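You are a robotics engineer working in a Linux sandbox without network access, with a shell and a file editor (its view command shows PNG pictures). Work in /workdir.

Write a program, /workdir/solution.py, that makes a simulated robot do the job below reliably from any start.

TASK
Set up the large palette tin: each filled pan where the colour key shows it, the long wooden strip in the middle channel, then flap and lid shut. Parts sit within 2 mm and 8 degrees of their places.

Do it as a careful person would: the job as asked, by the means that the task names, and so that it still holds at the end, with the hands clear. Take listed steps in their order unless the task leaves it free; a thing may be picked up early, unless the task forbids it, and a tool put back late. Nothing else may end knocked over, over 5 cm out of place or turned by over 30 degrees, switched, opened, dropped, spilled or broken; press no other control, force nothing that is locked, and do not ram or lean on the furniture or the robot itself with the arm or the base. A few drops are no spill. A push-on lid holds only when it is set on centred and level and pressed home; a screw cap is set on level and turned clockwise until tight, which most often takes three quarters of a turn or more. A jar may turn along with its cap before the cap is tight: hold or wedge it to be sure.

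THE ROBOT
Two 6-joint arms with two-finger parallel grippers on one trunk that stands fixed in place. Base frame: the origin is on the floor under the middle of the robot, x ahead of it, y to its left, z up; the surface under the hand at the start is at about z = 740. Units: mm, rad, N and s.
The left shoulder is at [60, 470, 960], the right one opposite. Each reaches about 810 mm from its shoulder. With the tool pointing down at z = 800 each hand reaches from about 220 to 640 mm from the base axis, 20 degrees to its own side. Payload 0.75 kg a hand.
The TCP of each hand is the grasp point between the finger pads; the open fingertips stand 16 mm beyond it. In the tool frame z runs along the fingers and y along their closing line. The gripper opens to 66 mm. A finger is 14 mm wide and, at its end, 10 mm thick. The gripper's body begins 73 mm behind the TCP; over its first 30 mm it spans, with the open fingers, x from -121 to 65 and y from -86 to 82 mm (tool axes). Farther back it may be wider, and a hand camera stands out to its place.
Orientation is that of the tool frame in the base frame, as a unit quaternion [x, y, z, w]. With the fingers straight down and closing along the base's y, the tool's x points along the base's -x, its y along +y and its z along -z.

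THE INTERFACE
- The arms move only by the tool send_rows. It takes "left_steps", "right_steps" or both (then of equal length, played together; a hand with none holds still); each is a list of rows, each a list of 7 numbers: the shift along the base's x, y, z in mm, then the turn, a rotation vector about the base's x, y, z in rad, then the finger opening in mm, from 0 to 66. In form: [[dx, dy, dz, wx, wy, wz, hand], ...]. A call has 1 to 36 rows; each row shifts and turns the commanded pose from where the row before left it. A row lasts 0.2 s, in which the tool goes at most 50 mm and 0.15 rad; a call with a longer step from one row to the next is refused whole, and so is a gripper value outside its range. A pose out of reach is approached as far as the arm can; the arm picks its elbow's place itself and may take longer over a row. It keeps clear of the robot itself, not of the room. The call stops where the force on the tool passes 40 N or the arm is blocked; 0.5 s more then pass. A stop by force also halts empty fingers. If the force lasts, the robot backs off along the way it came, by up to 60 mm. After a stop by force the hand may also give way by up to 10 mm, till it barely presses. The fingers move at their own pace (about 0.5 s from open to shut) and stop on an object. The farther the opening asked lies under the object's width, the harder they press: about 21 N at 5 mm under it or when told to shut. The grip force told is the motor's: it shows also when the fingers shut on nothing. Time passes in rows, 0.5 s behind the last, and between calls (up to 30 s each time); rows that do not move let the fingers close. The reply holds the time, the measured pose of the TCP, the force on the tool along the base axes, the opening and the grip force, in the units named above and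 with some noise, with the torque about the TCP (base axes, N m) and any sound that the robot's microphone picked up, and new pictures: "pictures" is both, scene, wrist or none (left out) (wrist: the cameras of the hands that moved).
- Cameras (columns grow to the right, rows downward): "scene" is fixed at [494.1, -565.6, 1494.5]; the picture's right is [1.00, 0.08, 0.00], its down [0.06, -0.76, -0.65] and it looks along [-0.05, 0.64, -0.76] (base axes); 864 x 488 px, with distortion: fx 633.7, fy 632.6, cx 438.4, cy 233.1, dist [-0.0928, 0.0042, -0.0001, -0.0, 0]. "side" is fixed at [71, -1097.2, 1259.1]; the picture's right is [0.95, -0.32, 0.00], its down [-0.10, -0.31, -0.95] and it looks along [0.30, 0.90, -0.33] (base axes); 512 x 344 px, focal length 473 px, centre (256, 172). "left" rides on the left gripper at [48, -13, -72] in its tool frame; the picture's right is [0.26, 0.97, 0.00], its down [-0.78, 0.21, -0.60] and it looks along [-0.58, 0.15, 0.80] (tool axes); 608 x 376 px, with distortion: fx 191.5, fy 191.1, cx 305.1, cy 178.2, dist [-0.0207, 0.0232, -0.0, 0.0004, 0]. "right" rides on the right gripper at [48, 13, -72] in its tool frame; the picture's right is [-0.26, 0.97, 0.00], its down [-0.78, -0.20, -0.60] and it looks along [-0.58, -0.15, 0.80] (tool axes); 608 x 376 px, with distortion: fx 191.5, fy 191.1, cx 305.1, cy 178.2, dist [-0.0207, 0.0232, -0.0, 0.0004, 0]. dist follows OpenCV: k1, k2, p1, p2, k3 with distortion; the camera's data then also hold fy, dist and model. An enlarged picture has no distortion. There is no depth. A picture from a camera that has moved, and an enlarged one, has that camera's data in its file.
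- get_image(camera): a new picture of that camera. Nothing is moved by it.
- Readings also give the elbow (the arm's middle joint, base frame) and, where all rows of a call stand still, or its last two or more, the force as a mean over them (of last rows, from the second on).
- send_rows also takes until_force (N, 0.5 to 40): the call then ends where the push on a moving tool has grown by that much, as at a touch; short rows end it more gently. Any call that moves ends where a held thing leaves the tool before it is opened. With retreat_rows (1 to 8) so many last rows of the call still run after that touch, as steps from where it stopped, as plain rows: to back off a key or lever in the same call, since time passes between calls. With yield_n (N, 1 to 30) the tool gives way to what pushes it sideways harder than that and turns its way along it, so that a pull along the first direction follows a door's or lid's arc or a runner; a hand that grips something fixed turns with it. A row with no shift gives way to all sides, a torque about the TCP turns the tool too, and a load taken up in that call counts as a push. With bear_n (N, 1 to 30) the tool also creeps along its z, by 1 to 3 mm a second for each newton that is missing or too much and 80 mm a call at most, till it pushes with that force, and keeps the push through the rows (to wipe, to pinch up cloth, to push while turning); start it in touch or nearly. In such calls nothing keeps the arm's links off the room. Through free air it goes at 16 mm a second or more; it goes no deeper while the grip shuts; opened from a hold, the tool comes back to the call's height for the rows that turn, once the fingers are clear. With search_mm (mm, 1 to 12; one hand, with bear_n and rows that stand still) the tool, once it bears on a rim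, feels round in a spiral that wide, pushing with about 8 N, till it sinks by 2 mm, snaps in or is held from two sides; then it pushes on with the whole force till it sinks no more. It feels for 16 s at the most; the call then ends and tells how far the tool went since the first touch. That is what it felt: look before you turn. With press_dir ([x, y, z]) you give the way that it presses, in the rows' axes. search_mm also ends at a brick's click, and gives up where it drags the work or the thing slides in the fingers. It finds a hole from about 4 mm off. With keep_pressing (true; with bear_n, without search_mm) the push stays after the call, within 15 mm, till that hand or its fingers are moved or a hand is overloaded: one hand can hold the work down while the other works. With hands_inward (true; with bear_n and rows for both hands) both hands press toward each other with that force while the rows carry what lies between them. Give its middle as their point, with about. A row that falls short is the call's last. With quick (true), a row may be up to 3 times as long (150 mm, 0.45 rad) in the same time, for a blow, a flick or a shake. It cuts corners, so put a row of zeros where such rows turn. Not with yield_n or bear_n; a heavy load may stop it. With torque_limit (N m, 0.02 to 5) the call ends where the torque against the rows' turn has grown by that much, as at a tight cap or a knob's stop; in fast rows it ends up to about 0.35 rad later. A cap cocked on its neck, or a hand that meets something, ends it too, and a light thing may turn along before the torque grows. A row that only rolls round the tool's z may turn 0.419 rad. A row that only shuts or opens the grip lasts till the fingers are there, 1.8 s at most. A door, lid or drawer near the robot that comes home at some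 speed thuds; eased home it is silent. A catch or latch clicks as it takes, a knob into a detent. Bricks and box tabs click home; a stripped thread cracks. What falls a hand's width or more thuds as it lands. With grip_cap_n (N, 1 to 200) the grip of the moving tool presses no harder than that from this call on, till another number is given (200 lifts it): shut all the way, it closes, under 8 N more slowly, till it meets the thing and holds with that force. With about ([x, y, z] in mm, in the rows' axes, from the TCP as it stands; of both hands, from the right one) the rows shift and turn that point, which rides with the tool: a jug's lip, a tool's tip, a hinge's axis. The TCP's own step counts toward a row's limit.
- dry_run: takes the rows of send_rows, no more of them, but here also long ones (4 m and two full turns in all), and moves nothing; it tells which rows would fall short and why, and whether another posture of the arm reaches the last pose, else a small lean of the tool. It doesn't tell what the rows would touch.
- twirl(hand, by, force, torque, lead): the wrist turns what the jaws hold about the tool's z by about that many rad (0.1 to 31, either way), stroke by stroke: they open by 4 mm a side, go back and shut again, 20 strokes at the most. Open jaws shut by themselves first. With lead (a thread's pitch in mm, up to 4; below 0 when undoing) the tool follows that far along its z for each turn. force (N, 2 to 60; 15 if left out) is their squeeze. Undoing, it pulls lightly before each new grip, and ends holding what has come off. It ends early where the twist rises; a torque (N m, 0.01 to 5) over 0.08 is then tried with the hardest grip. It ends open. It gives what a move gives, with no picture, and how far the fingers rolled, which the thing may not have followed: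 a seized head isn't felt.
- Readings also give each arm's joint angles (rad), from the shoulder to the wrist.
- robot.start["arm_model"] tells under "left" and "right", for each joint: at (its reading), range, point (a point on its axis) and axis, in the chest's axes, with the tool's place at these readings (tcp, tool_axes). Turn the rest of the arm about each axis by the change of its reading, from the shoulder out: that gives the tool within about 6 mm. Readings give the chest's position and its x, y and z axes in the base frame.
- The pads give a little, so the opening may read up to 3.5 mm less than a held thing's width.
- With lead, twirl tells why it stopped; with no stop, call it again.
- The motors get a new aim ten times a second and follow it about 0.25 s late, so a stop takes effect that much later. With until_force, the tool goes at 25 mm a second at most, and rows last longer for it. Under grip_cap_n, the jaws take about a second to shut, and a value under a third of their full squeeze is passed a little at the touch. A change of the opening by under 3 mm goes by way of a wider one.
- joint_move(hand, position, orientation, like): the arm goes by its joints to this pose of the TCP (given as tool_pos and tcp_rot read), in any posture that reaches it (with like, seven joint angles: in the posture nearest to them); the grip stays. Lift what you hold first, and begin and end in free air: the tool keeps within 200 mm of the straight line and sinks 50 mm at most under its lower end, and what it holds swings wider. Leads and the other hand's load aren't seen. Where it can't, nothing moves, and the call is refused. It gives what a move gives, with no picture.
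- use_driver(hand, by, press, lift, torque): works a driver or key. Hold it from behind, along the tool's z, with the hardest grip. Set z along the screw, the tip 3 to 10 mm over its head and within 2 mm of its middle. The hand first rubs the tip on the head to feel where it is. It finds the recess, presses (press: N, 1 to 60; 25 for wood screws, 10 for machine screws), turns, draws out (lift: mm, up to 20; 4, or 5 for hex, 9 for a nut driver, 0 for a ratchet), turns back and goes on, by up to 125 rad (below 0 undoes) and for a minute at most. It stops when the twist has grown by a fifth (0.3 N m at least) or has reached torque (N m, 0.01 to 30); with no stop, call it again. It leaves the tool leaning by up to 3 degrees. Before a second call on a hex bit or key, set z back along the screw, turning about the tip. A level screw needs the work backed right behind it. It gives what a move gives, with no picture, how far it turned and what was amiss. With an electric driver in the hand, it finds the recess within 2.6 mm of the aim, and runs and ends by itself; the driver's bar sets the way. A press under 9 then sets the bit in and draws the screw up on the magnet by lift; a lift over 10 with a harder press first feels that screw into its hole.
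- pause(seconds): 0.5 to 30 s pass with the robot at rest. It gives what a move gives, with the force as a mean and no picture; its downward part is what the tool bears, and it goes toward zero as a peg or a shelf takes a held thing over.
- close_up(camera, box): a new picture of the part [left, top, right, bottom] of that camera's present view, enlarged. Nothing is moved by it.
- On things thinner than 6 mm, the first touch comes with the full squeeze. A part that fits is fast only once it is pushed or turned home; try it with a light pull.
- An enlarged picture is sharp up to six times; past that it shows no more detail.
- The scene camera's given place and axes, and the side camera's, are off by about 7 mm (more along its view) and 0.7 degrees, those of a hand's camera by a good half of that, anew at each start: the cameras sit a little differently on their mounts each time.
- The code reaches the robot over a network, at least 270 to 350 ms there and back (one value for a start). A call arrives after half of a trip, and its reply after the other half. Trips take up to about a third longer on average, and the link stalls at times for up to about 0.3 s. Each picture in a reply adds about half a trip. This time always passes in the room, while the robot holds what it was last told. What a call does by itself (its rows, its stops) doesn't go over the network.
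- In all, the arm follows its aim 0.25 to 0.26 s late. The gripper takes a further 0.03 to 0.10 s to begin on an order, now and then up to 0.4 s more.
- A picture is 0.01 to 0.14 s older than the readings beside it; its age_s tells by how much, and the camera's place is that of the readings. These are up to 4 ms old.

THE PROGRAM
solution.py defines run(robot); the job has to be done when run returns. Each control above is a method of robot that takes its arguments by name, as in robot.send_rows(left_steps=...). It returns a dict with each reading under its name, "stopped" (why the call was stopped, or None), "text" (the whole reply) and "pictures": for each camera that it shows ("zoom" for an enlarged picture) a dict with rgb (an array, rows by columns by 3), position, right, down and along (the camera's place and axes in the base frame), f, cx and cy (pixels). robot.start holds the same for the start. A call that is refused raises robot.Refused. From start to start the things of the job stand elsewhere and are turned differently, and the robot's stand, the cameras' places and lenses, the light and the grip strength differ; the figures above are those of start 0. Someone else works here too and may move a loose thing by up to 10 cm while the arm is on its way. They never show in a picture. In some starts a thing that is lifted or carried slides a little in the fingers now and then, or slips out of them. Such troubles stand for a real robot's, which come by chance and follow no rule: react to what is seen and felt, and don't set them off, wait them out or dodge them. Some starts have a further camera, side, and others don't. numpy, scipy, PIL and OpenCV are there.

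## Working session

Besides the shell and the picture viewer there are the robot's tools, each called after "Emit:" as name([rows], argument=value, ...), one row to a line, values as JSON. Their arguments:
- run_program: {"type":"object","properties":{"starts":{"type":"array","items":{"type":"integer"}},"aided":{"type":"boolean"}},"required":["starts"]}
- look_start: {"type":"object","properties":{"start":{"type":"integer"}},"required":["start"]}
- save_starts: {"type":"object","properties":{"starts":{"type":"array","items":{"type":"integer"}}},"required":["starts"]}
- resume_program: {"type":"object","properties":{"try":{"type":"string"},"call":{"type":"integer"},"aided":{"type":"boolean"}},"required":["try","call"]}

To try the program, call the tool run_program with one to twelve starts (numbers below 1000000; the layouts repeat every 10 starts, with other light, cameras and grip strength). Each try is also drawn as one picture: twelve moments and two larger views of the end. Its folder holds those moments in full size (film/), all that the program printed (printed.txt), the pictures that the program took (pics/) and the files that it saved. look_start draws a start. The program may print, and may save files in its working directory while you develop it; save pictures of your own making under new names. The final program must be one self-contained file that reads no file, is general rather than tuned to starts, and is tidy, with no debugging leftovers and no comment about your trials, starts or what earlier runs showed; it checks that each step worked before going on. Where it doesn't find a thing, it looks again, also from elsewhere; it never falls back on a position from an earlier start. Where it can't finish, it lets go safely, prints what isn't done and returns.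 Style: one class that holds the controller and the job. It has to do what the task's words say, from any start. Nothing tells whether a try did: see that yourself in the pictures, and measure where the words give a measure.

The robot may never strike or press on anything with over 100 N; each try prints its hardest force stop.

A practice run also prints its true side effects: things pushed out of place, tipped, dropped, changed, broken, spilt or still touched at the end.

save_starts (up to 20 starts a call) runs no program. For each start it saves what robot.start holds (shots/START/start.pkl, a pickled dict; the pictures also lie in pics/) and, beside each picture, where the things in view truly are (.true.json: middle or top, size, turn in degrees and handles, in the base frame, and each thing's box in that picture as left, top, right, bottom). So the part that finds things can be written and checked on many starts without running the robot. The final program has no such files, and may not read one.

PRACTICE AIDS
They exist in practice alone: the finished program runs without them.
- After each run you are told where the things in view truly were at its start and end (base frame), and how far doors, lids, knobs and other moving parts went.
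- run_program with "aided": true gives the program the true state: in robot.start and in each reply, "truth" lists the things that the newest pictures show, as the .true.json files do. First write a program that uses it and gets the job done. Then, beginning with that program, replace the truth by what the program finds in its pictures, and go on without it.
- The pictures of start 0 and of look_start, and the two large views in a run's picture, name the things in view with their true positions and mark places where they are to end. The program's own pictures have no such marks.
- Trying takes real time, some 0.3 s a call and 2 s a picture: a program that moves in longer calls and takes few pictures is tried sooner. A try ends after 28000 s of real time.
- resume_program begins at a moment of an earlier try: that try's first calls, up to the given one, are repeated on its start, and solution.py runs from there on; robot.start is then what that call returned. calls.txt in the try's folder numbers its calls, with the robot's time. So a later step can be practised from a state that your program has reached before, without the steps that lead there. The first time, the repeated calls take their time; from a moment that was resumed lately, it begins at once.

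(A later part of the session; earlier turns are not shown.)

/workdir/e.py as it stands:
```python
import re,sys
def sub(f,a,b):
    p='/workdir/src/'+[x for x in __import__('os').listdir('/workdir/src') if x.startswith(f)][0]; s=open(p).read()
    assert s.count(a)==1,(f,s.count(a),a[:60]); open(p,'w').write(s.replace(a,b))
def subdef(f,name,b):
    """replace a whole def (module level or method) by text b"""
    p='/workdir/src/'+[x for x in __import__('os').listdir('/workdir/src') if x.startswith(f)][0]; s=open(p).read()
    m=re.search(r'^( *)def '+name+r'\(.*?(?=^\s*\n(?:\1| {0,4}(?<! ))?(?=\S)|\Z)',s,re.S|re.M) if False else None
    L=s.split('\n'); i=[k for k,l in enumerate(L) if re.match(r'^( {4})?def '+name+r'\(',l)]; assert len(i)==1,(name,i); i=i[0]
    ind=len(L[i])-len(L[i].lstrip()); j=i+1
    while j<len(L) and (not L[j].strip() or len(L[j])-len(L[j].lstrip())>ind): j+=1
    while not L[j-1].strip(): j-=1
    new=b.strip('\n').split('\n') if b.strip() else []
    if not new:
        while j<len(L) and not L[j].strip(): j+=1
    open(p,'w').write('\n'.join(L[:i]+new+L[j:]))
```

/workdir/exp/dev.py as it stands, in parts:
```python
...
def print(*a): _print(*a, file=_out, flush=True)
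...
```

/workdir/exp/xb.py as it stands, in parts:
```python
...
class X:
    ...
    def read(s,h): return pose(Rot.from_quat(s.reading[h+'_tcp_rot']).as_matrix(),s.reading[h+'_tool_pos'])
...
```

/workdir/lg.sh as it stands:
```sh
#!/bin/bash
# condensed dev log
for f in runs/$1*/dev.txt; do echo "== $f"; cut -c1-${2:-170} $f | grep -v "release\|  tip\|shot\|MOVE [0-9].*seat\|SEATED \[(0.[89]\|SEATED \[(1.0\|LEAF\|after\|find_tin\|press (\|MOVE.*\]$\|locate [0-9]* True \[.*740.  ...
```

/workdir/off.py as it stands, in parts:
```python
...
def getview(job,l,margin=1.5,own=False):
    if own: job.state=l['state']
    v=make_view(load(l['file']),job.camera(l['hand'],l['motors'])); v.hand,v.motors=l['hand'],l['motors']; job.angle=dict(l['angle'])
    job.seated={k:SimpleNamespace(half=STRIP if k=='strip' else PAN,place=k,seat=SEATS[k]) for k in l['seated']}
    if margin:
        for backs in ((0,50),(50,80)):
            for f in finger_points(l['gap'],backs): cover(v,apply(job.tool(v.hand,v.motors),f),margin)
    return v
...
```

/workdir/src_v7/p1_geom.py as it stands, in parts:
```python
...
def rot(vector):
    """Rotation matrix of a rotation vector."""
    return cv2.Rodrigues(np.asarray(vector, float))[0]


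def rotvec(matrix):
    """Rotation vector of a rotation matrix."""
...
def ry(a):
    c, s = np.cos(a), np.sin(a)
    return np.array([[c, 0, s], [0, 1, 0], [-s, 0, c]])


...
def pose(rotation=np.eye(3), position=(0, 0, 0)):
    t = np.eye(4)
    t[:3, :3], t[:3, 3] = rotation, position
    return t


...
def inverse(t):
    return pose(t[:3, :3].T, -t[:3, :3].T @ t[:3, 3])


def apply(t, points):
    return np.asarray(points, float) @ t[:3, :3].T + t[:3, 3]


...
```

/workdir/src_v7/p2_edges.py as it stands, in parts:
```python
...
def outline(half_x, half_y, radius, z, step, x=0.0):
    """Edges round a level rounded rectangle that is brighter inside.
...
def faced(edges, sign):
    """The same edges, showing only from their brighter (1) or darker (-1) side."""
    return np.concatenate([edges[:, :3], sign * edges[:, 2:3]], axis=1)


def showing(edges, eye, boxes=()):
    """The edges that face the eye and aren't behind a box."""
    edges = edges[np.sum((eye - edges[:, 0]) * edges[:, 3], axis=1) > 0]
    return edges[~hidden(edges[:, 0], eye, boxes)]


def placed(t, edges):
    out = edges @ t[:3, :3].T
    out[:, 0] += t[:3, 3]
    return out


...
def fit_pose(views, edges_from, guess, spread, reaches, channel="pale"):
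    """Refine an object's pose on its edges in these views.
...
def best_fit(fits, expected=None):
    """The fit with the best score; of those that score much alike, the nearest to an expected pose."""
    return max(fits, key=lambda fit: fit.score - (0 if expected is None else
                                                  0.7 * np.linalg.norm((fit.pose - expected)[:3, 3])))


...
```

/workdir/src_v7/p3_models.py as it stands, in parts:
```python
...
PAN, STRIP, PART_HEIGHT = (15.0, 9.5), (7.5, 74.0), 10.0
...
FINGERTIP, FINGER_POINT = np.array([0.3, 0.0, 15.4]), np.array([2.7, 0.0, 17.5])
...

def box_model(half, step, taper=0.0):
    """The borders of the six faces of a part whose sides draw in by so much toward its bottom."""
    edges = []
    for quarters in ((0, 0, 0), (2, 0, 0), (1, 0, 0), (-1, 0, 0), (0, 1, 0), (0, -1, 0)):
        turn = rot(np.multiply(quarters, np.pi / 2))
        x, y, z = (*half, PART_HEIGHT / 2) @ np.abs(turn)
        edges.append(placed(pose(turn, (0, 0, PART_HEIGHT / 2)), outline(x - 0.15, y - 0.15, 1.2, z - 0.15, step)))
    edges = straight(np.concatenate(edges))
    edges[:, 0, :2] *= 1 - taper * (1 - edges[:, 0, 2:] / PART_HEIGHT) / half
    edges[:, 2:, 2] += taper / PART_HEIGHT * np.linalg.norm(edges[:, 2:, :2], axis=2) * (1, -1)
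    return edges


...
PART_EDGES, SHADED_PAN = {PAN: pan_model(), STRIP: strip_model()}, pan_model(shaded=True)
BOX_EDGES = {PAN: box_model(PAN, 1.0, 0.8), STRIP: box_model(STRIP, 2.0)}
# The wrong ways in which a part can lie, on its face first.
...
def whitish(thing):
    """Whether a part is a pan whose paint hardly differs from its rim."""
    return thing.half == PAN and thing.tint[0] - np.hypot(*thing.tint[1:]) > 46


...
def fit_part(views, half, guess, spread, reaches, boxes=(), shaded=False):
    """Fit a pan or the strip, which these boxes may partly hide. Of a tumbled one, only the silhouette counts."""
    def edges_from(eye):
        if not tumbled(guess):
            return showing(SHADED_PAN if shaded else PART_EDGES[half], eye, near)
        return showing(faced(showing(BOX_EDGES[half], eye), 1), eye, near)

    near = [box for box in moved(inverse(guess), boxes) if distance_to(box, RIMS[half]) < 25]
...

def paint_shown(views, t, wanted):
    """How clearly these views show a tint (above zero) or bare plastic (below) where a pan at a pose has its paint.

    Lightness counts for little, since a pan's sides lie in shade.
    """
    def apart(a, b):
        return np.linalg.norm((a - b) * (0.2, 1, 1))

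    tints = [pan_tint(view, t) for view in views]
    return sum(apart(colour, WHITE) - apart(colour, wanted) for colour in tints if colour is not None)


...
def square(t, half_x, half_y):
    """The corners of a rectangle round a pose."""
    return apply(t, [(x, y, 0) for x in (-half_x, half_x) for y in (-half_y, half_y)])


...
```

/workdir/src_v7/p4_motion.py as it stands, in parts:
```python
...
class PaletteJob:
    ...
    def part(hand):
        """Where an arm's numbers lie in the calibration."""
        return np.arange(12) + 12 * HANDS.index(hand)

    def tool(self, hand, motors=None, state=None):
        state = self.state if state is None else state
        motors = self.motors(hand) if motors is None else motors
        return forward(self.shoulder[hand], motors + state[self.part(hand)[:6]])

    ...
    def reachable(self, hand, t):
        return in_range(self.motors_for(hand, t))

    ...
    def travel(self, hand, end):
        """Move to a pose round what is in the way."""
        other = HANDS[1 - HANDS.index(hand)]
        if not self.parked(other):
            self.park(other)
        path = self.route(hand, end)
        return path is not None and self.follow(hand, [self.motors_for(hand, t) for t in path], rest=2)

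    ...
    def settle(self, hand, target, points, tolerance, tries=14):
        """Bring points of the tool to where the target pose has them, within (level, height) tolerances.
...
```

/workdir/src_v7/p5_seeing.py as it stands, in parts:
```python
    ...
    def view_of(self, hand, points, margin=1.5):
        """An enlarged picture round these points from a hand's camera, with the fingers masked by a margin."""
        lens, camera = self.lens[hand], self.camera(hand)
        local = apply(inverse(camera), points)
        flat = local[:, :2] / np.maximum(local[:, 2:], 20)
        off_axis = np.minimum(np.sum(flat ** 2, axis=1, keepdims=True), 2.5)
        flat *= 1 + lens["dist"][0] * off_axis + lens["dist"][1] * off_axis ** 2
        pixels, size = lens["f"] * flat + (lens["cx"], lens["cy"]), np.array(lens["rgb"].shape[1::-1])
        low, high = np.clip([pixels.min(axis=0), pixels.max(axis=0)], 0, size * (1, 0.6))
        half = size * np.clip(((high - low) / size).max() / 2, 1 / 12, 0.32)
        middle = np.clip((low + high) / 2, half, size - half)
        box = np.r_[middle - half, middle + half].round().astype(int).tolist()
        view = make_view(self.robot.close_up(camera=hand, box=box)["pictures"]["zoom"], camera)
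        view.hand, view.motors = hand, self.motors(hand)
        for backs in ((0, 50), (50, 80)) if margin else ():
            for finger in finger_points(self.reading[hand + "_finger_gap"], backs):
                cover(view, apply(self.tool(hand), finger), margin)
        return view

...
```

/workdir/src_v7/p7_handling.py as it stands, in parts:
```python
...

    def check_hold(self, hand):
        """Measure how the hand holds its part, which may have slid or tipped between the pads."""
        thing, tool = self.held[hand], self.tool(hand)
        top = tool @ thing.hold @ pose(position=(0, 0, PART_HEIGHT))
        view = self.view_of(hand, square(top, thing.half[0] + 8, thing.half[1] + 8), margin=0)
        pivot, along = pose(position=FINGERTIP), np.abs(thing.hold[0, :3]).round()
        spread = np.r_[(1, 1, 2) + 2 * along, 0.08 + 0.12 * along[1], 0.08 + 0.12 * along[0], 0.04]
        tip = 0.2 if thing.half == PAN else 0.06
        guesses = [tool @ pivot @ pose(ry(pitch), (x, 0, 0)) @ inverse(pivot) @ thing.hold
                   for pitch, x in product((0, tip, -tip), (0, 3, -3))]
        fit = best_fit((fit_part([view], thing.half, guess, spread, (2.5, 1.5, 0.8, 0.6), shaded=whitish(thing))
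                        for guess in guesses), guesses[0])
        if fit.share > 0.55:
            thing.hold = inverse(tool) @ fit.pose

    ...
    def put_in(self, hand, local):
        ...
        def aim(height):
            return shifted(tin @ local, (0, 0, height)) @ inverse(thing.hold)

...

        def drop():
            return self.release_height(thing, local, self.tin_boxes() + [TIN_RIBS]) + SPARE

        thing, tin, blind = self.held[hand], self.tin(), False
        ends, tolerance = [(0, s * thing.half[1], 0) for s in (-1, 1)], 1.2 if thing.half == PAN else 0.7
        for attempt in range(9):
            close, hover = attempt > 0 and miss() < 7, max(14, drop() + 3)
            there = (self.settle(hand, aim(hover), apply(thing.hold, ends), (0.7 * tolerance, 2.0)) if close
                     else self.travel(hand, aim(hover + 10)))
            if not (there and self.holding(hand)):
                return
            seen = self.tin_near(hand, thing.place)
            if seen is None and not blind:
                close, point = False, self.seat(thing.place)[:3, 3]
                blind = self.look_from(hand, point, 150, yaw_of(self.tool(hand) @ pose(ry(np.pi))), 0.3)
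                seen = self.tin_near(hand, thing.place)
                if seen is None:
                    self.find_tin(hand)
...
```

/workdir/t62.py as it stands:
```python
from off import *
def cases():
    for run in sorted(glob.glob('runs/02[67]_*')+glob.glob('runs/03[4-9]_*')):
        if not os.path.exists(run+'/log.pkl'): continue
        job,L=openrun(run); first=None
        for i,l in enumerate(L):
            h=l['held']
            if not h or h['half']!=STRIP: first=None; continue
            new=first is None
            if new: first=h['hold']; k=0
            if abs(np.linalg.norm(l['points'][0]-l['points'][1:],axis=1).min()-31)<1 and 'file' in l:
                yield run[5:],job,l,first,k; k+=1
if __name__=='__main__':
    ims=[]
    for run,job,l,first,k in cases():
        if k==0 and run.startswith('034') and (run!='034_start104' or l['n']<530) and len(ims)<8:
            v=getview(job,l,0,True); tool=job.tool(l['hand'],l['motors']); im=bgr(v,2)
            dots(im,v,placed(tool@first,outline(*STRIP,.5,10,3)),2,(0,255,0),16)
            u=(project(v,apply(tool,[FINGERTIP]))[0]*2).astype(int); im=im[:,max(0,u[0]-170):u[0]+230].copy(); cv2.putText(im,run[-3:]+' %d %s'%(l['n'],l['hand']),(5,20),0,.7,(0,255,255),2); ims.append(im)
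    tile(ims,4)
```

View /workdir/my/m.png

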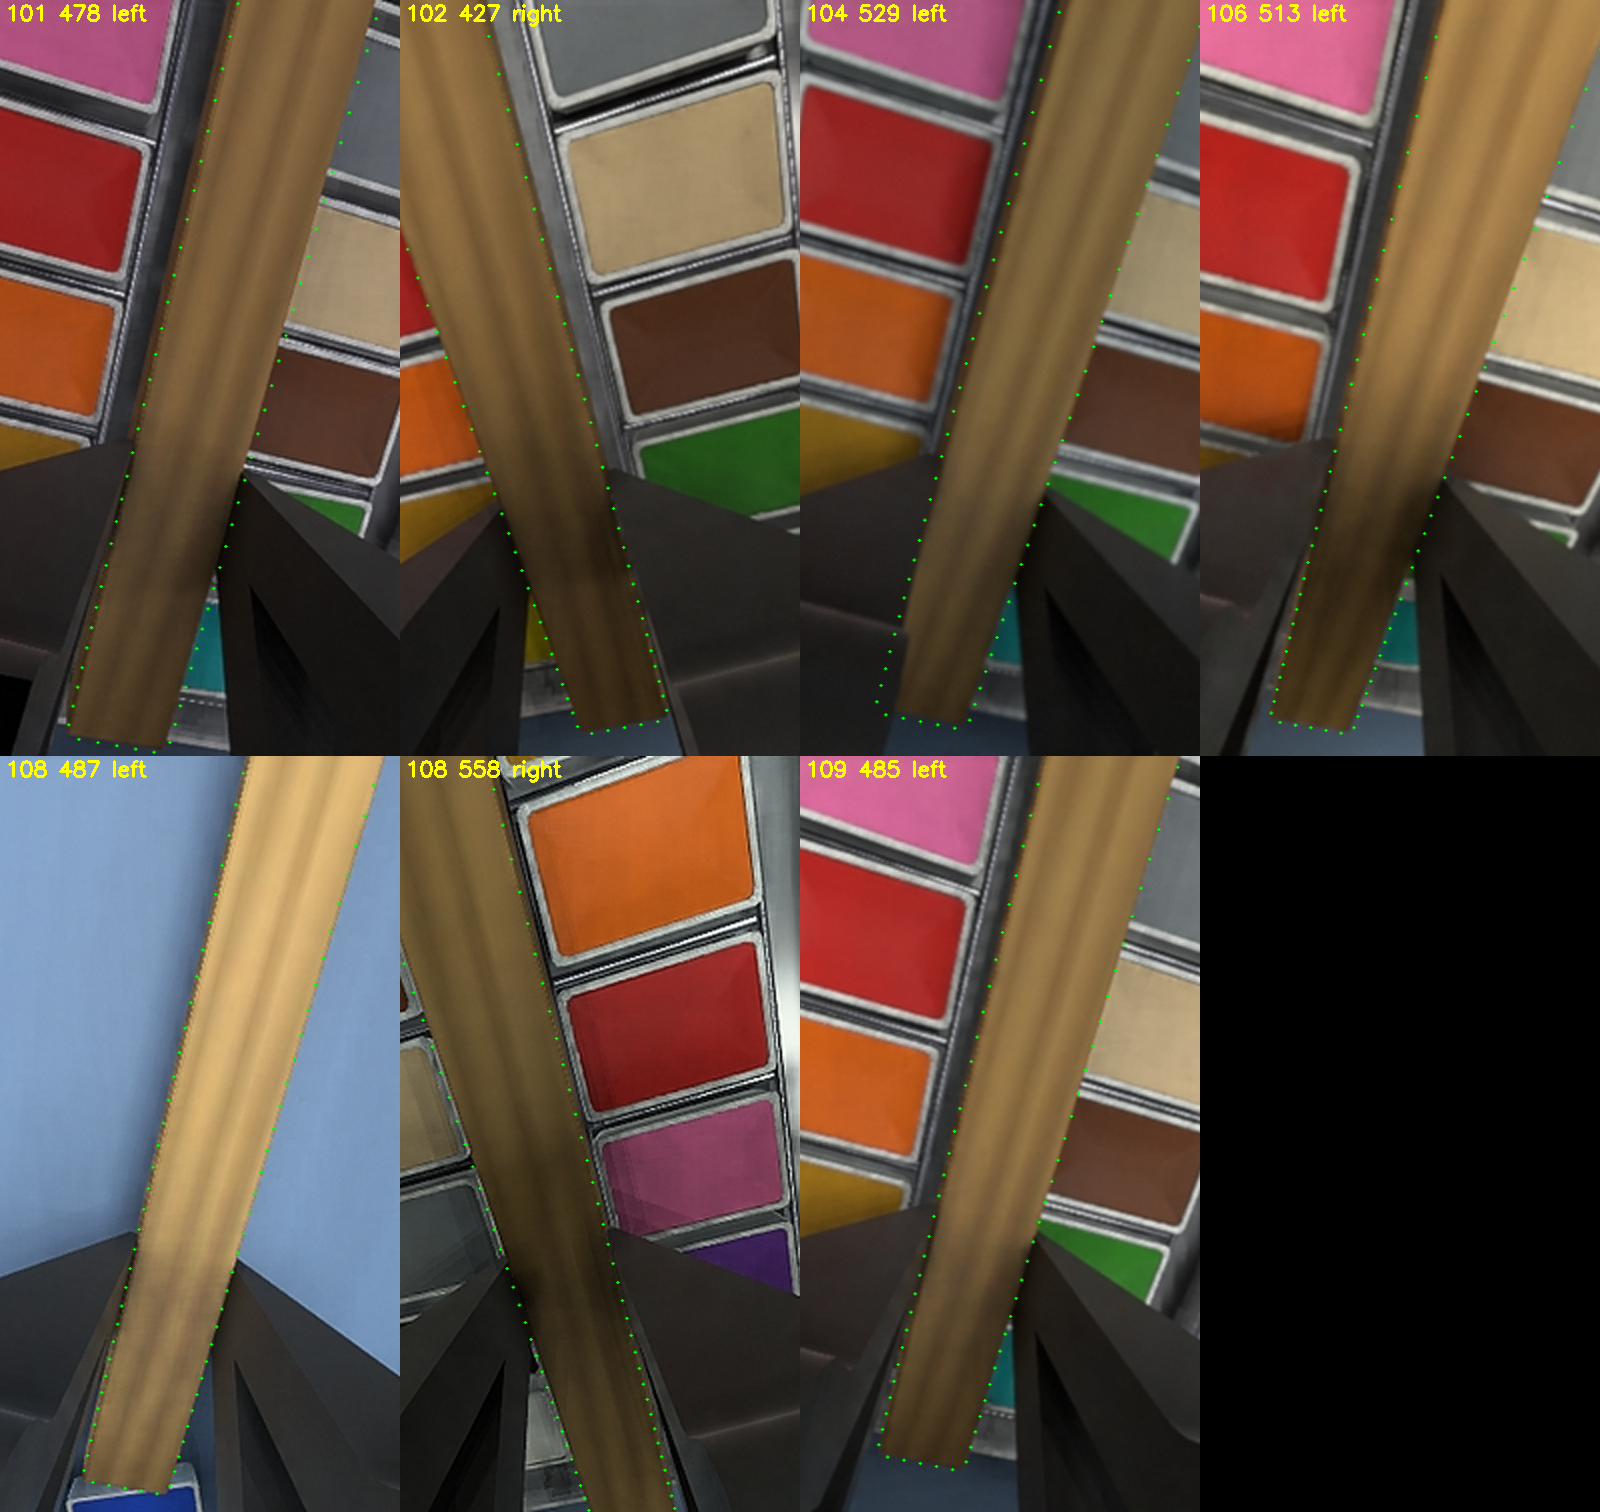

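```bash
cd /workdir && cat > t63.py <<'EOF'
exec(open('t62.py').read().split("if __name__")[0])
np.set_printoptions(precision=1,suppress=True,linewidth=170)
def sil(width=15):
    E=np.concatenate([e[np.abs(e[:,1,k])>0.99] for k,step in ((1,2.0),(0,0.7)) for e in [box_model(STRIP,step)]]); E[:,0,0]*=width/15; return E
def fit(v,tool,hold,guess,spread,E,reaches=(2.5,1.5,.8,.6)):
    about=pose(position=apply(inverse(hold),FINGERTIP)*(0,1,0)+(0,0,7)); E=placed(inverse(about),E)
    f=fit_pose([v],lambda eye:showing(faced(showing(E,eye),1),eye),tool@hold@about@guess,spread,reaches,'warm')
    d=inverse(tool@hold@about)@f.pose; sg=np.sign(hold[0,1]); f.d=np.r_[d[0,3]*sg,d[1,3]*sg,d[2,3],rotvec(d)*57.3*(sg,sg,1)]; return f
E=sil(float(sys.argv[1])); D=[]
for run,job,l,first,k in cases():
    if k>0: continue
    v=getview(job,l,0,True); tool=job.tool(l['hand'],l['motors'])
    a=fit(v,tool,first,np.eye(4),(1,2,.1,.002,.005,.02),E)
    b=best_fit([fit(v,tool,first,pose(rot((p,0,0)),(0,y,0)),(1,3,2,.1,.005,.02),E) for p in (0,.06,-.06) for y in (0,3,-3)])
    print(run[:3],run[9:],l['n'],l['hand'][0],'%.2f'%a.share,a.d[[0,1,5]],'| %.2f'%b.share,b.d[[0,1,2,3,5]],'%.2f'%(b.score/a.score)); D.append(b.d)
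print(np.median(D,0))
EOF
python3 t63.py 15
```

```text
026 31 557 l 0.87 [ 0.1 -0.3  0.1] | 0.94 [ 0.1 -0.6  0.6  2.   0.2] 1.10
026 32 398 r 0.76 [ 0.1 -0.5  0.1] | 0.78 [ 0.2  1.   1.2 -1.   0.1] 1.01
026 36 497 l 0.86 [ 0.1  0.2 -0. ] | 0.84 [ 0.3 -0.3 -0.8 -0.3 -0.1] 1.00
026 38 492 l 0.67 [ 0.2  0.4 -0. ] | 0.92 [-0.4  1.7  2.8  1.4  0.3] 1.31
026 38 560 r 0.96 [ 0.1 -0.2 -0.2] | 0.96 [ 0.1 -0.2  0.2  0.2 -0.2] 1.00
026 39 563 l 0.90 [ 0.4 -0.5  0.4] | 0.93 [ 0.3 -0.4  0.9  1.4  0.4] 1.02
027 40 555 l 0.90 [ 0.1 -0.2  0.2] | 0.92 [-0.1  0.2  1.2  1.1  0.2] 1.03
027 43 518 l 0.85 [-0.1 -0.3 -0.5] | 0.90 [-0.2 -0.2  0.2 -0.  -0.5] 1.03
027 43 538 r 0.78 [0.3 0.4 0.6] | 0.78 [ 0.2  0.4 -0.5 -0.6  0.6] 1.01
027 45 508 l 0.91 [-0.  -1.8  0.3] | 0.92 [-0.2  0.5  1.2 -2.9 -0.1] 1.02
027 47 522 l 0.83 [-0.1 -0.   0. ] | 0.86 [-0.2 -3.   0.8  1.4  0.1] 1.09
034 101 478 l 0.93 [-0.5  0.1  0.1] | 0.93 [-0.6  0.2  0.8  1.   0.2] 1.01
034 102 427 r 0.70 [ 0.   0.  -0.1] | 0.79 [-0.2 -1.2 -0.5  1.6 -0.4] 1.09
034 104 529 l 0.82 [-0.1  0.4 -0.5] | 0.82 [-0.2  0.5  0.5  0.8 -0.4] 1.00
034 104 564 l 0.76 [-0.  -0.   0.2] | 0.75 [-0.1 -3.   0.4  1.2  0.3] 1.00
034 104 612 l 0.74 [-0.2 -0.   0.2] | 0.76 [-0.5 -0.1  1.1  0.7  0.2] 1.01
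034 104 648 l 0.81 [-0.  -0.6  0.5] | 0.81 [-0.2  0.1  0.9 -0.2  0.4] 0.99
034 104 723 l 0.84 [-0.  -0.3  0.3] | 0.85 [-0.3  0.9  1.3 -0.3  0.1] 1.00
034 104 760 l 0.76 [-0.  -0.   0.2] | 0.76 [-0.1  3.   0.6  0.5  0.3] 0.99
034 104 804 l 0.66 [ 0.  -1.6  0.1] | 0.65 [ 0.  -2.2  0.1  0.4  0.2] 0.99
034 104 825 l 0.80 [-0.1  0.1 -0.1] | 0.80 [-0.4  1.1  1.2 -0.1 -0.2] 1.01
034 106 513 l 0.92 [-0.3 -0.2 -0.1] | 0.93 [-0.4  0.7  0.9  0.1 -0.2] 0.99
034 108 487 l 0.77 [ 0.3 -0.5 -0.1] | 0.92 [-0.3  1.2  2.6  0.3 -0.1] 1.23
034 108 558 r 0.93 [ 0.1 -0.  -0.1] | 0.92 [ 0.2 -3.   0.3  0.4 -0.2] 1.01
034 109 485 l 0.92 [ 0.1 -0.1  0.2] | 0.92 [ 0.1 -0.1  0.6  1.   0.2] 0.99
[-0.2  0.1  0.8  0.4  0.   0.1]
```

```bash
cd /workdir && cat > /tmp/ed.py <<'EOF'
exec(open('/workdir/e.py').read())
sub('p3','''def box_model(half, step, taper=0.0):''','''def box_model(half, taper=0.0):''')
sub('p3','''outline(x - 0.15, y - 0.15, 1.2, z - 0.15, step)))''','''outline(x - 0.15, y - 0.15, 1.2, z - 0.15, 1.0)))''')
sub('p3','BOX_EDGES = {PAN: box_model(PAN, 1.0, 0.8), STRIP: box_model(STRIP, 2.0)}','BOX_EDGES = {PAN: box_model(PAN, taper=0.8), STRIP: box_model(STRIP)}')
sub('p3','''        return showing(faced(showing(BOX_EDGES[half], eye), 1), eye, near)
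''','''        return silhouette(BOX_EDGES[half], eye, near)
''')
sub('p2','''def placed(t, edges):''','''def silhouette(edges, eye, boxes=()):
    """Of the borders of a solid's faces, those that make its outline as the eye sees it."""
    return showing(faced(showing(edges, eye), 1), eye, boxes)


def placed(t, edges):''')
sub('p3','''def paint_shown(''','''def fit_held_pan(view, tool, pan):
    """Fit a pan between the fingers, where it may have slid or tipped."""
    pivot, along = pose(position=FINGERTIP), np.abs(pan.hold[0, :3]).round()
    spread = np.r_[(1, 1, 2) + 2 * along, 0.08 + 0.12 * along[1], 0.08 + 0.12 * along[0], 0.04]
    guesses = [tool @ pivot @ pose(ry(pitch), (x, 0, 0)) @ inverse(pivot) @ pan.hold
               for pitch, x in product((0, 0.2, -0.2), (0, 3, -3))]
    return best_fit((fit_part([view], PAN, guess, spread, (2.5, 1.5, 0.8, 0.6), shaded=whitish(pan))
                     for guess in guesses), guesses[0])


def fit_held_strip(view, tool, strip):
    """Fit the strip between the fingers. It is taken to have sunk or tipped only if that fits far better."""
    def best(pitches, slides, spread):
        guesses = [tool @ strip.hold @ pivot @ pose(rot((pitch, 0, 0)), (0, y, 0))
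                   for pitch, y in product(pitches, slides)]
        return best_fit((fit_pose([view], lambda eye: silhouette(edges, eye), guess, spread, (2.5, 1.5, 0.8, 0.6),
                                  "warm") for guess in guesses), guesses[0])

    pivot = pose(position=(0, apply(inverse(strip.hold), FINGERTIP)[1], PART_HEIGHT - 3))
    edges = placed(inverse(pivot), BOX_EDGES[STRIP])
    level = best([0], (0, 3, -3, 6, -6), (1, 2, 0.1, 0.002, 0.005, 0.02))
    tipped = best((0, 0.06, -0.06, 0.14, -0.14), (0, 3, -3), (1, 3, 2, 0.1, 0.005, 0.02))
    fit = tipped if tipped.score > 1.15 * level.score else level
    fit.pose = fit.pose @ inverse(pivot)
    return fit


def paint_shown(''')
subdef('p7','check_hold','''    def check_hold(self, hand):
        """Measure how the hand holds its part."""
        thing, tool = self.held[hand], self.tool(hand)
        top = tool @ thing.hold @ pose(position=(0, 0, PART_HEIGHT))
        view = self.view_of(hand, square(top, thing.half[0] + 8, thing.half[1] + 8), margin=0)
        fit = (fit_held_pan if thing.half == PAN else fit_held_strip)(view, tool, thing)
        if fit.share > 0.55:
            thing.hold = inverse(tool) @ fit.pose
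''')
sub('p5','''        low, high = np.clip([pixels.min(axis=0), pixels.max(axis=0)], 0, size * (1, 0.6))
        half = size * np.clip(((high - low) / size).max() / 2, 1 / 12, 0.32)
''','''        lowest = 0.6 if margin else 0.74
        low, high = np.clip([pixels.min(axis=0), pixels.max(axis=0)], 0, size * (1, lowest))
        half = size * np.clip(((high - low) / size).max() / 2, 1 / 12, lowest / 2 + 0.02)
''')
sub('p7','''            there = (self.settle(hand, aim(hover), apply(thing.hold, ends), (0.7 * tolerance, 2.0)) if close
                     else self.travel(hand, aim(hover + 10)))
''','''            if not self.reachable(hand, aim(hover)):
                return
            there = (self.settle(hand, aim(hover), apply(thing.hold, ends), (0.7 * tolerance, 2.0)) if close
                     else self.travel(hand, aim(hover + 10)))
''')
EOF
python3 /tmp/ed.py; cat > t64.py <<'EOF'
exec(open('t62.py').read().split("if __name__")[0])
np.set_printoptions(precision=1,suppress=True,linewidth=170)
out=''
for run,job,l,first,k in cases():
    if k==0: th=SimpleNamespace(hold=first); print(out); out=run[:3]+run[9:]+' %d'%l['n']
    if '104' in run and k>0: continue
    v=getview(job,l,0,True); tool=job.tool(l['hand'],l['motors'])
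    f=fit_held_strip(v,tool,th); new=inverse(tool)@f.pose; d=inverse(th.hold)@new; out+=' | %.2f %s %.1f'%(f.share,d[:3,3],rotvec(d)[0]*57.3)
    if f.share>.55: th.hold=new
print(out)
EOF
python3 t64.py | cut -c1-200
```

```text
02631 557 | 0.90 [-0.   0.3  0. ] -0.0 | 0.93 [-0.1 -0.1  0.1] -0.0 | 0.92 [0.2 0.  0.1] -0.0
02632 398 | 0.75 [-0.1  0.5  0. ] -0.0 | 0.93 [-0.2 -0.   0. ] -0.0
02636 497 | 0.84 [-0.1 -0.2 -0. ] 0.0 | 0.91 [0.1 0.3 0.1] -0.0
02638 492 | 0.90 [ 0.6 -1.9  3.8] -1.3
02638 560 | 0.95 [-0.2  0.2  0. ] -0.0 | 0.94 [-0.1 -0.1  0. ] -0.0
02639 563 | 0.91 [-0.1  0.5  0.1] -0.0 | 0.87 [-0.   0.1  0.1] -0.0 | 0.92 [ 0.1 -0.   0.1] -0.1
02740 555 | 0.91 [0.1 0.2 0.1] -0.0 | 0.89 [0.1 0.2 0.1] -0.0 | 0.92 [0.1 0.1 0.1] -0.0
02743 518 | 0.83 [0.3 0.3 0.1] 0.1
02743 538 | 0.75 [ 0.1 -0.4 -0. ] -0.0 | 0.75 [-0.2  0.  -0. ] 0.0
02745 508 | 0.87 [ 0.3  1.8 -0. ] 0.0 | 0.86 [ 0.   0.1 -0. ] 0.0
02747 522 | 0.83 [0.1 0.6 0. ] -0.0 | 0.89 [-0.1  0.4  0.1] -0.0
034101 478 | 0.93 [ 0.6 -0.1  0.1] -0.0 | 0.86 [ 0.  -0.1  0. ] 0.0
034102 427 | 0.67 [-0.1  0.   0. ] -0.0 | 0.84 [-0.2  0.1  0. ] -0.0 | 0.77 [-0.  -0.2  0. ] -0.0
034104 529 | 0.78 [-0.2 -0.4  0.1] -0.0
034104 564 | 0.76 [0.2 0.  0. ] -0.0
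034104 612 | 0.71 [0.4 0.  0. ] -0.0
034104 648 | 0.77 [0.4 0.6 0.1] -0.0
034104 723 | 0.80 [0.3 0.3 0.1] -0.0
034104 760 | 0.76 [0.1 0.  0.1] -0.0
034104 804 | 0.64 [0.  1.6 0.1] -0.0
034104 825 | 0.77 [ 0.1 -0.1  0.1] -0.0
034106 513 | 0.92 [0.3 0.1 0.1] -0.0 | 0.86 [0.  0.  0.1] -0.0 | 0.91 [ 0. -0. -0.] 0.0
034108 487 | 0.91 [ 0.2 -1.2  2.9] -0.4
034108 558 | 0.92 [-0.2  0.8  0.1] -0.0 | 0.93 [-0.   0.8  0.1] -0.0 | 0.79 [0.  0.4 0. ] -0.0 | 0.92 [-0.1 -0.1  0. ] -0.0 | 0.91 [ 0.  -0.3  0.1] -0.1
034109 485 | 0.92 [0.  0.1 0. ] -0.0 | 0.92 [ 0.1 -0.2  0.1] -0.0
```

```bash
cd /workdir && for k in 106 108 109 101 102; do ./lg.sh 034_start$k 130 | grep -v "SURVEY\|see_leaf\|hold \[\|NEW STAND\|refit \[\|ALL_SIT\|heard\|DONE"; done
```

```text
== runs/034_start106/dev.txt
[168s #75]   locate 12 True [-0.2  3.4  2.6] [20.   0.7  3.2] [(0.98, 320)]
[168s #75] DRAG 12 [462.2  15.5 744.9] ('left', 14, 0.25) c 0.4 [ -0.3 -10.8   0. ]
[706s #315]   locate 6 True SEATED [(0.57, 188)]
[800s #356]   reach_down failed 8.2
[824s #366]   reach_down failed 8.0
[931s #409]   pick failed 30.9
[931s #409]   travel failed [350.6 -31.2 884.5]
[1175s #503] MOVE strip [448.2 173.  740. ] left w 15.0 lean 0 x 30 gap 27.0 c 1.1 seat
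[1254s #536]   locate strip True [0.5 2.7 2.5] [ 2.5 -3.3 -0.2] [(0.88, 342)]
[1254s #536] DRAG strip [446.4  50.5 744.8] ('left', 13, 0.12) c 0.1 [-1.9 -9.8  0. ]
[1330s #567]   locate 7 True SEATED [(0.79, 258)]
[1351s #575]   locate 6 True SEATED [(0.7, 228)]
The tin is filled and shut.
== runs/034_start108/dev.txt
[232s #105]   locate 6 True SEATED [(0.55, 181)]
[391s #170]   locate 5 True [-1.5 -0.3  2.7] [ 1.3 10.3  2.7] [(1.0, 327)]
[391s #170] DRAG 5 [384. -14. 745.] ('right', 0, 0) c 0.0 [ 0.7 -8.2  0. ]
[428s #182]   pick failed 30.9
[592s #252]   locate 0 True [ 0.1 -3.8  2.8] [-18.9  -0.3   2.4] [(0.98, 322)]
[592s #252] DRAG 0 [494.   -7.8 745.1] ('right', 6, 0.4) c 0.7 [10.8  0.9  0. ]
[868s #357] DRAG 1 [ 535.3 -154.5  740. ] ('right', 4, 0.12) c 0.1 [ 11.5 -27.7   0. ]
[964s #394]   reach_down failed 6.1
[1135s #456]   pick failed 8.0
[1135s #456]   PUT ASIDE False
[1147s #462]   locate strip True [500.1  93.5 740. ] [(1.0, 432)]
[1240s #495]   locate strip True [277.4 -84.6 740. ] [(0.9, 429)]
[1368s #548] MOVE strip [277.4 -84.6 740. ] right w 15.0 lean -7 x 29 gap 27.0 c 1.2 seat
[1452s #587]   locate strip True [-0.5  5.9  2.8] [1.6 1.2 0.5] [(0.93, 335)]
[1452s #587] DRAG strip [452.1 -33.3 745.1] ('right', 5, 0.25) c 0.2 [-12.   -0.8   0. ]
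[1476s #596]   locate strip True [0.1 2.5 2.7] [1.6 0.6 0.4] [(0.96, 344)]
[1522s #615] DRAG strip [448.8 -34.  745. ] ('right', 4, 0.25) c 0.2 [-8.7  0.4  0. ]
[1568s #633]   locate 6 True SEATED [(0.61, 201)]
The tin is filled and shut.
== runs/034_start109/dev.txt
[538s #244]   locate 6 True SEATED [(0.65, 214)]
[637s #283] DRAG 12 [581.4 -21.5 740. ] ('right', 2, 0.55) c 1.9 [  0. -90.   0.]
[1130s #474] MOVE strip [423.3 112.3 740. ] left w 15.0 lean -14 x 37 gap 27.0 c 1.5 seat
[1231s #515]   locate 6 True SEATED [(0.69, 225)]
The tin is filled and shut.
== runs/034_start101/dev.txt
[692s #305]   locate 6 True SEATED [(0.76, 250)]
[1106s #467] MOVE strip [491.9  67.3 740. ] left w 15.0 lean -20 x 35 gap 27.0 c 1.9 seat
[1204s #506]   locate 6 True SEATED [(0.75, 246)]
The tin is filled and shut.
== runs/034_start102/dev.txt
[144s #61]   tin not seen (0.71, 84)
[165s #73]   tin not seen (0.65, 71)
[186s #83]   pick failed 31.0
[762s #361] DRAG 6 [580.1   4.7 740. ] ('right', 2, 0.68) c 2.5 [-46.  46.   0.]
[906s #416]   locate 6 True SEATED [(0.66, 217)]
[906s #416] MOVE strip [490.4 -47.  740. ] right w 15.0 lean -7 x 40 gap 27.0 c 1.3 seat
[1018s #467]   locate 6 True SEATED [(0.7, 229)]
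The tin is filled and shut.
```

```bash
cd /workdir && grep -B4 -A4 "reach_down failed" runs/034_start10[68]/dev.txt -h | cut -c1-200; grep -h -B2 "locate strip True \[-\?[0-9]\.\|locate strip True SEATED" runs/034*/dev.txt runs/027*/dev.txt | grep "release\|locate" | cut -c1-100; grep -h -B4 "pick failed" runs/034_start10[268]/dev.txt | cut -c1-140 | grep -v "release\|SEATED"
```

```text
[706s #315]   locate 6 True SEATED [(0.57, 188)]
[706s #315] MOVE 2 [449.5 -99.5 740. ] right w 30.0 lean 26 x 5 gap 42.0 c 3.5 seat
[768s #343]   release [-1.1 -0.7 14.2] [ 0.2  0.1 -0.4]
[779s #349]   locate 2 True SEATED [(1.0, 328)]
[800s #356]   reach_down failed 8.2
[808s #359]   see_leaf flap 0 (0.96, 273)
[808s #360]    shot []
[824s #366]   reach_down failed 8.0
[831s #369]   see_leaf flap 0 (0.96, 273)
[831s #370]    shot []
[847s #376] LEAF left c 0.3 {'side': 1, 'radius': 56, 'flip': 1, 'roll': 1, 'axis': [0.0, -0.69, -0.72], 'cost': 0.35, 'name': ('flap', True, 1, 56)} [ 4.2 -1.2  2. ] 55.8 F 0.4
[853s #377]    after 55.5 0.1
--
[896s #368] MOVE 1 [ 558.6 -177.9  740. ] right w 19.0 lean -20 x -3 gap 31.0 c 2.4 seat
[923s #378]   hold [ 1.1 -0.2 -1.5] [-1.5 -0.8 -0.2]
[931s #382]   release [ 0.2 -0.3 11.7] [-0.9 -0.4 -0.2]
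[945s #388]   locate 1 True SEATED [(1.0, 328)]
[964s #394]   reach_down failed 6.1
[971s #397]   see_leaf flap 0 (1.0, 190)
[971s #398]    shot []
[985s #403] LEAF left c 0.3 {'side': -1, 'radius': 82, 'flip': 1, 'roll': 1, 'axis': [0.0, 0.69, -0.72], 'cost': 0.3, 'name': ('flap', True, -1, 82)} [-0.8  0.6  0.3] 55.9 F 0.1
[990s #404]    after 55.9 0.0
[1167s #491]   release [ 0.2 -0.1 12.7] [1.9 0.1 0.2]
[1181s #497]   locate strip True SEATED [(0.9, 319)]
[983s #449]   release [ 0.3 -0.1 11. ] [ 0.5 -0.3 -0.1]
[994s #455]   locate strip True SEATED [(0.98, 361)]
[2066s #853]   release [-1.5  1.7 11.1] [ 0.9 -0.3  0.1]
[2081s #859]   locate strip True [0.1 5.  2.6] [ 2.2 -2.7 -0. ] [(0.86, 328)]
[2180s #892]   locate strip True SEATED [(1.0, 338)]
[1241s #530]   release [-0.7  1.5  9.3] [ 0.4  0.3 -0.2]
[1254s #536]   locate strip True [0.5 2.7 2.5] [ 2.5 -3.3 -0.2] [(0.88, 342)]
[1284s #547]   locate strip True SEATED [(0.99, 354)]
[1438s #581]   release [-0.2 -0.7 11.6] [ 0.8 -0.1  0.1]
[1452s #587]   locate strip True [-0.5  5.9  2.8] [1.6 1.2 0.5] [(0.93, 335)]
[1476s #596]   locate strip True [0.1 2.5 2.7] [1.6 0.6 0.4] [(0.96, 344)]
[1551s #625]   locate strip True SEATED [(0.99, 343)]
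[1196s #500]   release [ 0.   0.2 11.2] [-0.1  0.  -0. ]
[1210s #506]   locate strip True SEATED [(1.0, 357)]
[1342s #576]   release [ 0.1  0.2 13.4] [ 0.8 -0.  -0.2]
[1356s #582]   locate strip True SEATED [(0.98, 347)]
[1330s #548]   release [-0.   1.  11.5] [-1.2  0.  -0.4]
[1341s #554]   locate strip True [-0.1  2.   2.5] [ 1.8 -1.7  0.3] [(0.87, 337)]
[1368s #564]   locate strip True SEATED [(0.99, 365)]
[1267s #513]   release [-0.4  0.2 13. ] [ 0.1 -0.1 -0. ]
[1281s #519]   locate strip True SEATED [(1.0, 368)]
[1249s #527]   release [0.1 1.8 9.9] [0.9 0.3 0.2]
[1264s #533]   locate strip True [0.3 2.1 2.6] [ 2.5 -1.7 -0. ] [(0.86, 317)]
[1298s #544]   locate strip True SEATED [(0.98, 331)]
[165s #73]   tin not seen (0.65, 71)
[180s #81] MOVE 12 [ 564.1 -329.   740. ] right w 19.0 lean 0 x 0 gap 31.0 c 0.1 seat
[186s #83]   pick failed 31.0
--
[865s #383]    shot []
[865s #383]   find_tin left
[923s #407] SURVEY 3 [11, 10, 'strip'] foot 622.0 dt [5, 2, False]
[923s #407] MOVE 11 [336.6 -19.  740. ] left w 19.0 lean 14 x 2 gap 31.0 c 2.0 [262.  -8.]
[931s #409]   pick failed 30.9
--
[391s #170]   press ('right', 0, 0) 4.0
[411s #175]   tip [-21.1 -43.6  13.1] [7.8, 12.6, -1.6]
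[423s #180] MOVE 10 [ 257. -189.  740.] right w 19.0 lean 7 x 1 gap 31.0 c 0.2 seat
[428s #182]   pick failed 30.9
--
[1061s #434] MOVE 13 [362.   59.9 740. ] left w 19.0 lean 14 x 2 gap 31.0 c 2.0 [310.   8.]
[1116s #450]   locate 13 True [309.5   9.3 740. ] [(0.86, 282)]
[1116s #450] MOVE strip [500.3  88.5 740. ] left w 15.0 lean 43 x -9 gap 27.0 c 13.4 [278. -88.]
[1126s #452]   refit [-0.3  0.8 -0.3] [(0.79, 202)]
[1135s #456]   pick failed 8.0
```

```bash
cd /workdir && cat src/p8_leaves.py
```

```text
    # ---- The flap and the lid ---------------------------------------------------------------------

    def leaf_plan(self, name, hand, steps):
        """A hand's way through these steps (leaf's angle, pose in the tin's frame, gap), with its cost.

        None if the arm can't follow them, or if the hand would touch anything but the leaf.
        """
        tin, other = self.tin(), "lid" if name == "flap" else "flap"
        fixed = moved(tin, (TIN_BODY, self.leaf_box(other))) + [part_box(t.pose, t.half) for t in self.loose]
        path = np.array([self.motors_for(hand, tin @ local) for _, local, _ in steps])
        if len(path) < 2 or not in_range(path) or np.abs(np.diff(path, axis=0)).max() > 0.7:
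            return None
        for angle, local, gap in steps:
            if not (self.room_clear(tin @ local, gap, LOW_BODY + 4) and self.things_clear(tin @ local, gap, fixed, 0.5)
                    and body_clear(local, [self.leaf_box(name, angle)])):
                return None
        return SimpleNamespace(hand=hand, steps=steps, cost=max(awkwardness(q) for q in path))

    def best_leaf_plan(self, name, ways, steps_of):
        """The plainest plan among these ways to handle a leaf."""
        best = None
        for way in ways:
            way.name = (name, self.angle[name] == 0, way.side, way.radius)
            way.cost += self.attempts[way.name]
        for way in sorted(ways, key=lambda way: way.cost):
            if best is not None and way.cost >= best.cost:
                break
            steps = steps_of(way)
            for plan in filter(None, (self.leaf_plan(name, hand, steps) for hand in HANDS)):
                if best is None or plan.cost + way.cost < best.cost:
                    best, plan.cost, plan.way = plan, plan.cost + way.cost, way
        if best is None:
            raise RuntimeError(f"neither hand can swing the {name}")
        return best

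    def straddling(self, name, end):
        """The plan to swing a leaf to an angle, its side edge lying on the lower of the open fingers.

        From lying open, the leaf has room under it for a fingertip alone. So the hand leans far, and crowds
        the edge as it goes, lest that creep off.
        """
        raising = self.angle[name] == 0

        def steps_of(way):
            steps, depth = [], 26.0
            for angle in np.linspace(self.angle[name], end, round(abs(end - self.angle[name]) / 0.1) + 2):
                resting = 1 if raising else min(1, abs(angle - np.pi / 2) / 0.45)
                while depth > 5:
                    t, gap = straddle(name, way, angle, depth, 56 * raising, resting)
                    fingers = finger_boxes(t, gap)
                    if (gap <= OPEN and min(corners(box)[:, 2].min() for box in fingers[:2]) > 1
                            and separation(fingers, [TIN_BODY]) > 1.5):
                        steps.append((angle, shifted(t, (0, -way.side * 8 * angle * raising, 0)), gap))
                        break
                    depth -= 0.6 if depth < 14 else 2
            return steps

        leans = (0.76, 0.68, 0.6) if raising else (0.58, 0.5, 0.7)
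        ways = [SimpleNamespace(side=side, radius=radius, flip=flip, roll=roll,
                                axis=unit((np.tan(skew), -side * np.sin(lean), -np.cos(lean))),
                                cost=abs(radius - 70) / 40 + 2 * (1 - roll) + 2 * abs(skew) + 8 * abs(lean - leans[0]))
                for side, radius, flip, roll, skew, lean in product(
                    (1, -1), (70, 82, 56, 42), (1, -1), (1, 0.7), (0, 0.2, -0.2, 0.4, -0.4), leans)]
        return self.best_leaf_plan(name, ways, steps_of)

    def pinching(self):
        """The plan to raise the lid by its side wall, for it lies too low to get a finger under it."""
        def steps_of(way):
            return [(u * UPRIGHT, pinch(way, u * UPRIGHT, way.first + u * (way.last - way.first)), 16)
                    for u in np.linspace(0, 1, 18)]

        ways = [SimpleNamespace(side=side, radius=radius, heading=heading, first=first, last=last, lean=lean,
                                cost=abs(radius - 80) / 15 + 2 * abs(first - 0.1) + 2 * abs(last - 1.3) + 5 * lean)
                for side, radius, heading, first, last, lean in product(
                    (1, -1), (80, 62, 45), (0, np.pi), (0.1, 0.3, 0.5), (1.3, 1.15, 0.95, 0.8), (0, 0.15, 0.3))]
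        return self.best_leaf_plan("lid", ways, steps_of)

    def approach(self, plan, offset):
        """Take a hand to where its plan starts, but for an offset, and check the tin's place from there.

        Returns whether it got there and the tin still stands where the plan has it.
        """
        tin, (_, first, _) = self.tin(), plan.steps[0]
        self.attempts[plan.way.name] += 1
        if not self.travel(plan.hand, shifted(tin @ first, offset)):
            return False
        view = self.view_of(plan.hand, square(self.tool(plan.hand) @ pose(position=FINGERTIP), 90, 110))
        self.see_tin(view)
        return np.linalg.norm((self.tin() @ first - tin @ first)[:3, 3]) < 8

    def play(self, plan, gaps):
        """Take the hand through a plan's steps, with or without their gaps."""
        path = [self.motors_for(plan.hand, self.tin() @ local) for _, local, _ in plan.steps]
        return self.follow(plan.hand, path, 3, [gap for _, _, gap in plan.steps] if gaps else ())

    def withdraw(self, hand):
        """Draw the fingers back along their length, off a leaf."""
        self.go(hand, self.tool(hand) @ pose(position=(0, 0, -45)), step=6)

    def raise_leaf(self, name):
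        """Stand a leaf up: the flap on a finger, the lid in a pinch so light that it can turn. Returns the hand."""
        plan = self.pinching() if name == "lid" else self.straddling(name, UPRIGHT)
        hand, (_, first, gap) = plan.hand, plan.steps[0]
        aside = self.tin()[:3, 1] * 9 * plan.way.side * (name == "flap")
        self.gap[hand] = gap
        if self.approach(plan, aside + 36 * UP):
            if self.reach_down(hand, shifted(self.tin() @ first, aside), 12, 1.5):
                if name == "flap":
                    self.go(hand, self.tin() @ first, step=3)
                else:
                    self.set_gap(hand, 0, grip_cap_n=2)
                self.play(plan, gaps=False)
                self.set_gap(hand, OPEN if name == "flap" else 22, grip_cap_n=200)
                self.angle[name] = UPRIGHT
            self.withdraw(hand)
        return hand

    def lower_leaf(self, name, end):
        """Ease a standing leaf to an angle between the open fingers. Returns the hand."""
        plan = self.straddling(name, end)
        hand, first, last = plan.hand, plan.steps[0][1], plan.steps[-1][1]
        self.gap[hand] = 56
        if self.approach(plan, -58 * (self.tin() @ first)[:3, 2]) and self.go(hand, self.tin() @ first, step=8):
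            self.play(plan, gaps=True)
            self.angle[name] = end
            if end == UPRIGHT:
                self.set_gap(hand, 40)
                self.withdraw(hand)
            else:
                self.go(hand, self.tin() @ shifted(last, (0, 14 * plan.way.side, -6 * (end > 0))), step=1.5)
                self.rise(hand)
        return hand

    def leaf_angle(self, view, tin, name):
        """A leaf's angle, as a view along its hinge shows it."""
        edges = LEAF_EDGES[name, 0.0]
        if share_met(view, tin, edges[np.abs(edges[:, 0, 0]) > 60]) > 0.4:
            return 0.0
        if name == "flap" and share_met(view, tin, LEAF_EDGES[name, SHUT]) > share_met(view, tin, self.tray_edges()):
            return SHUT
        return standing_angle(view, tin, name)

    def see_leaf(self, hand, name):
        """Note where the tin is and at what angle a leaf is. A lid that hides the flap from all sides is shut."""
        self.angle[name], tin = UPRIGHT, self.tin()
        middle = tin @ pose(position=(0.3 * LEAVES[name].hinge[0], 0, 30))
        bearing = self.bearing(hand, middle[:3, 3])
        along = bearing + wrap(yaw_of(tin) + np.pi / 2 - bearing, np.pi)
        for distance, turn in ((310, 0), (380, 0.3), (380, -0.3)):
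            if self.look_from(hand, middle[:3, 3] + 20 * rz(along)[:, 0], distance, along + turn, 0.35):
                view = self.view_of(hand, square(middle, 0.45 * distance, 0.35 * distance), margin=3)
                seen = self.see_tin(view, search=True)
                if seen is not None:
                    self.angle[name] = self.leaf_angle(view, seen, name)
                    return
        if name == "flap":
            raise RuntimeError("the flap could not be made out")
        self.angle[name] = SHUT

    def set_leaf(self, name, goal):
        """Bring a leaf to lie open, to stand or to lie shut."""
        for _ in range(8):
            if abs(self.angle[name] - goal) < 0.4:
                return
            if self.angle[name] == SHUT:
                break
            hand = self.raise_leaf(name) if self.angle[name] == 0 else self.lower_leaf(name, goal)
            if name == "lid" and self.clicked:
                self.angle[name] = SHUT
            else:
                self.see_leaf(hand, name)
        raise RuntimeError(f"the {name} could not be swung")

    def press_lid(self):
        """Press the shut lid home near its free edge, and harder as long as its catch hasn't been heard."""
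        point = apply(self.tin() @ swing("lid", SHUT), (LEAVES["lid"].high[0] - 28, 0, LEAVES["lid"].low[2]))
        touch = self.touch(point, np.zeros(3), 0.0, [])
        for depth in (PRESS, 2 * PRESS, 3 * PRESS) if touch else ():
            self.press(touch, depth)
            if self.clicked:
                return
        raise RuntimeError("the lid's catch was not heard to take")
```

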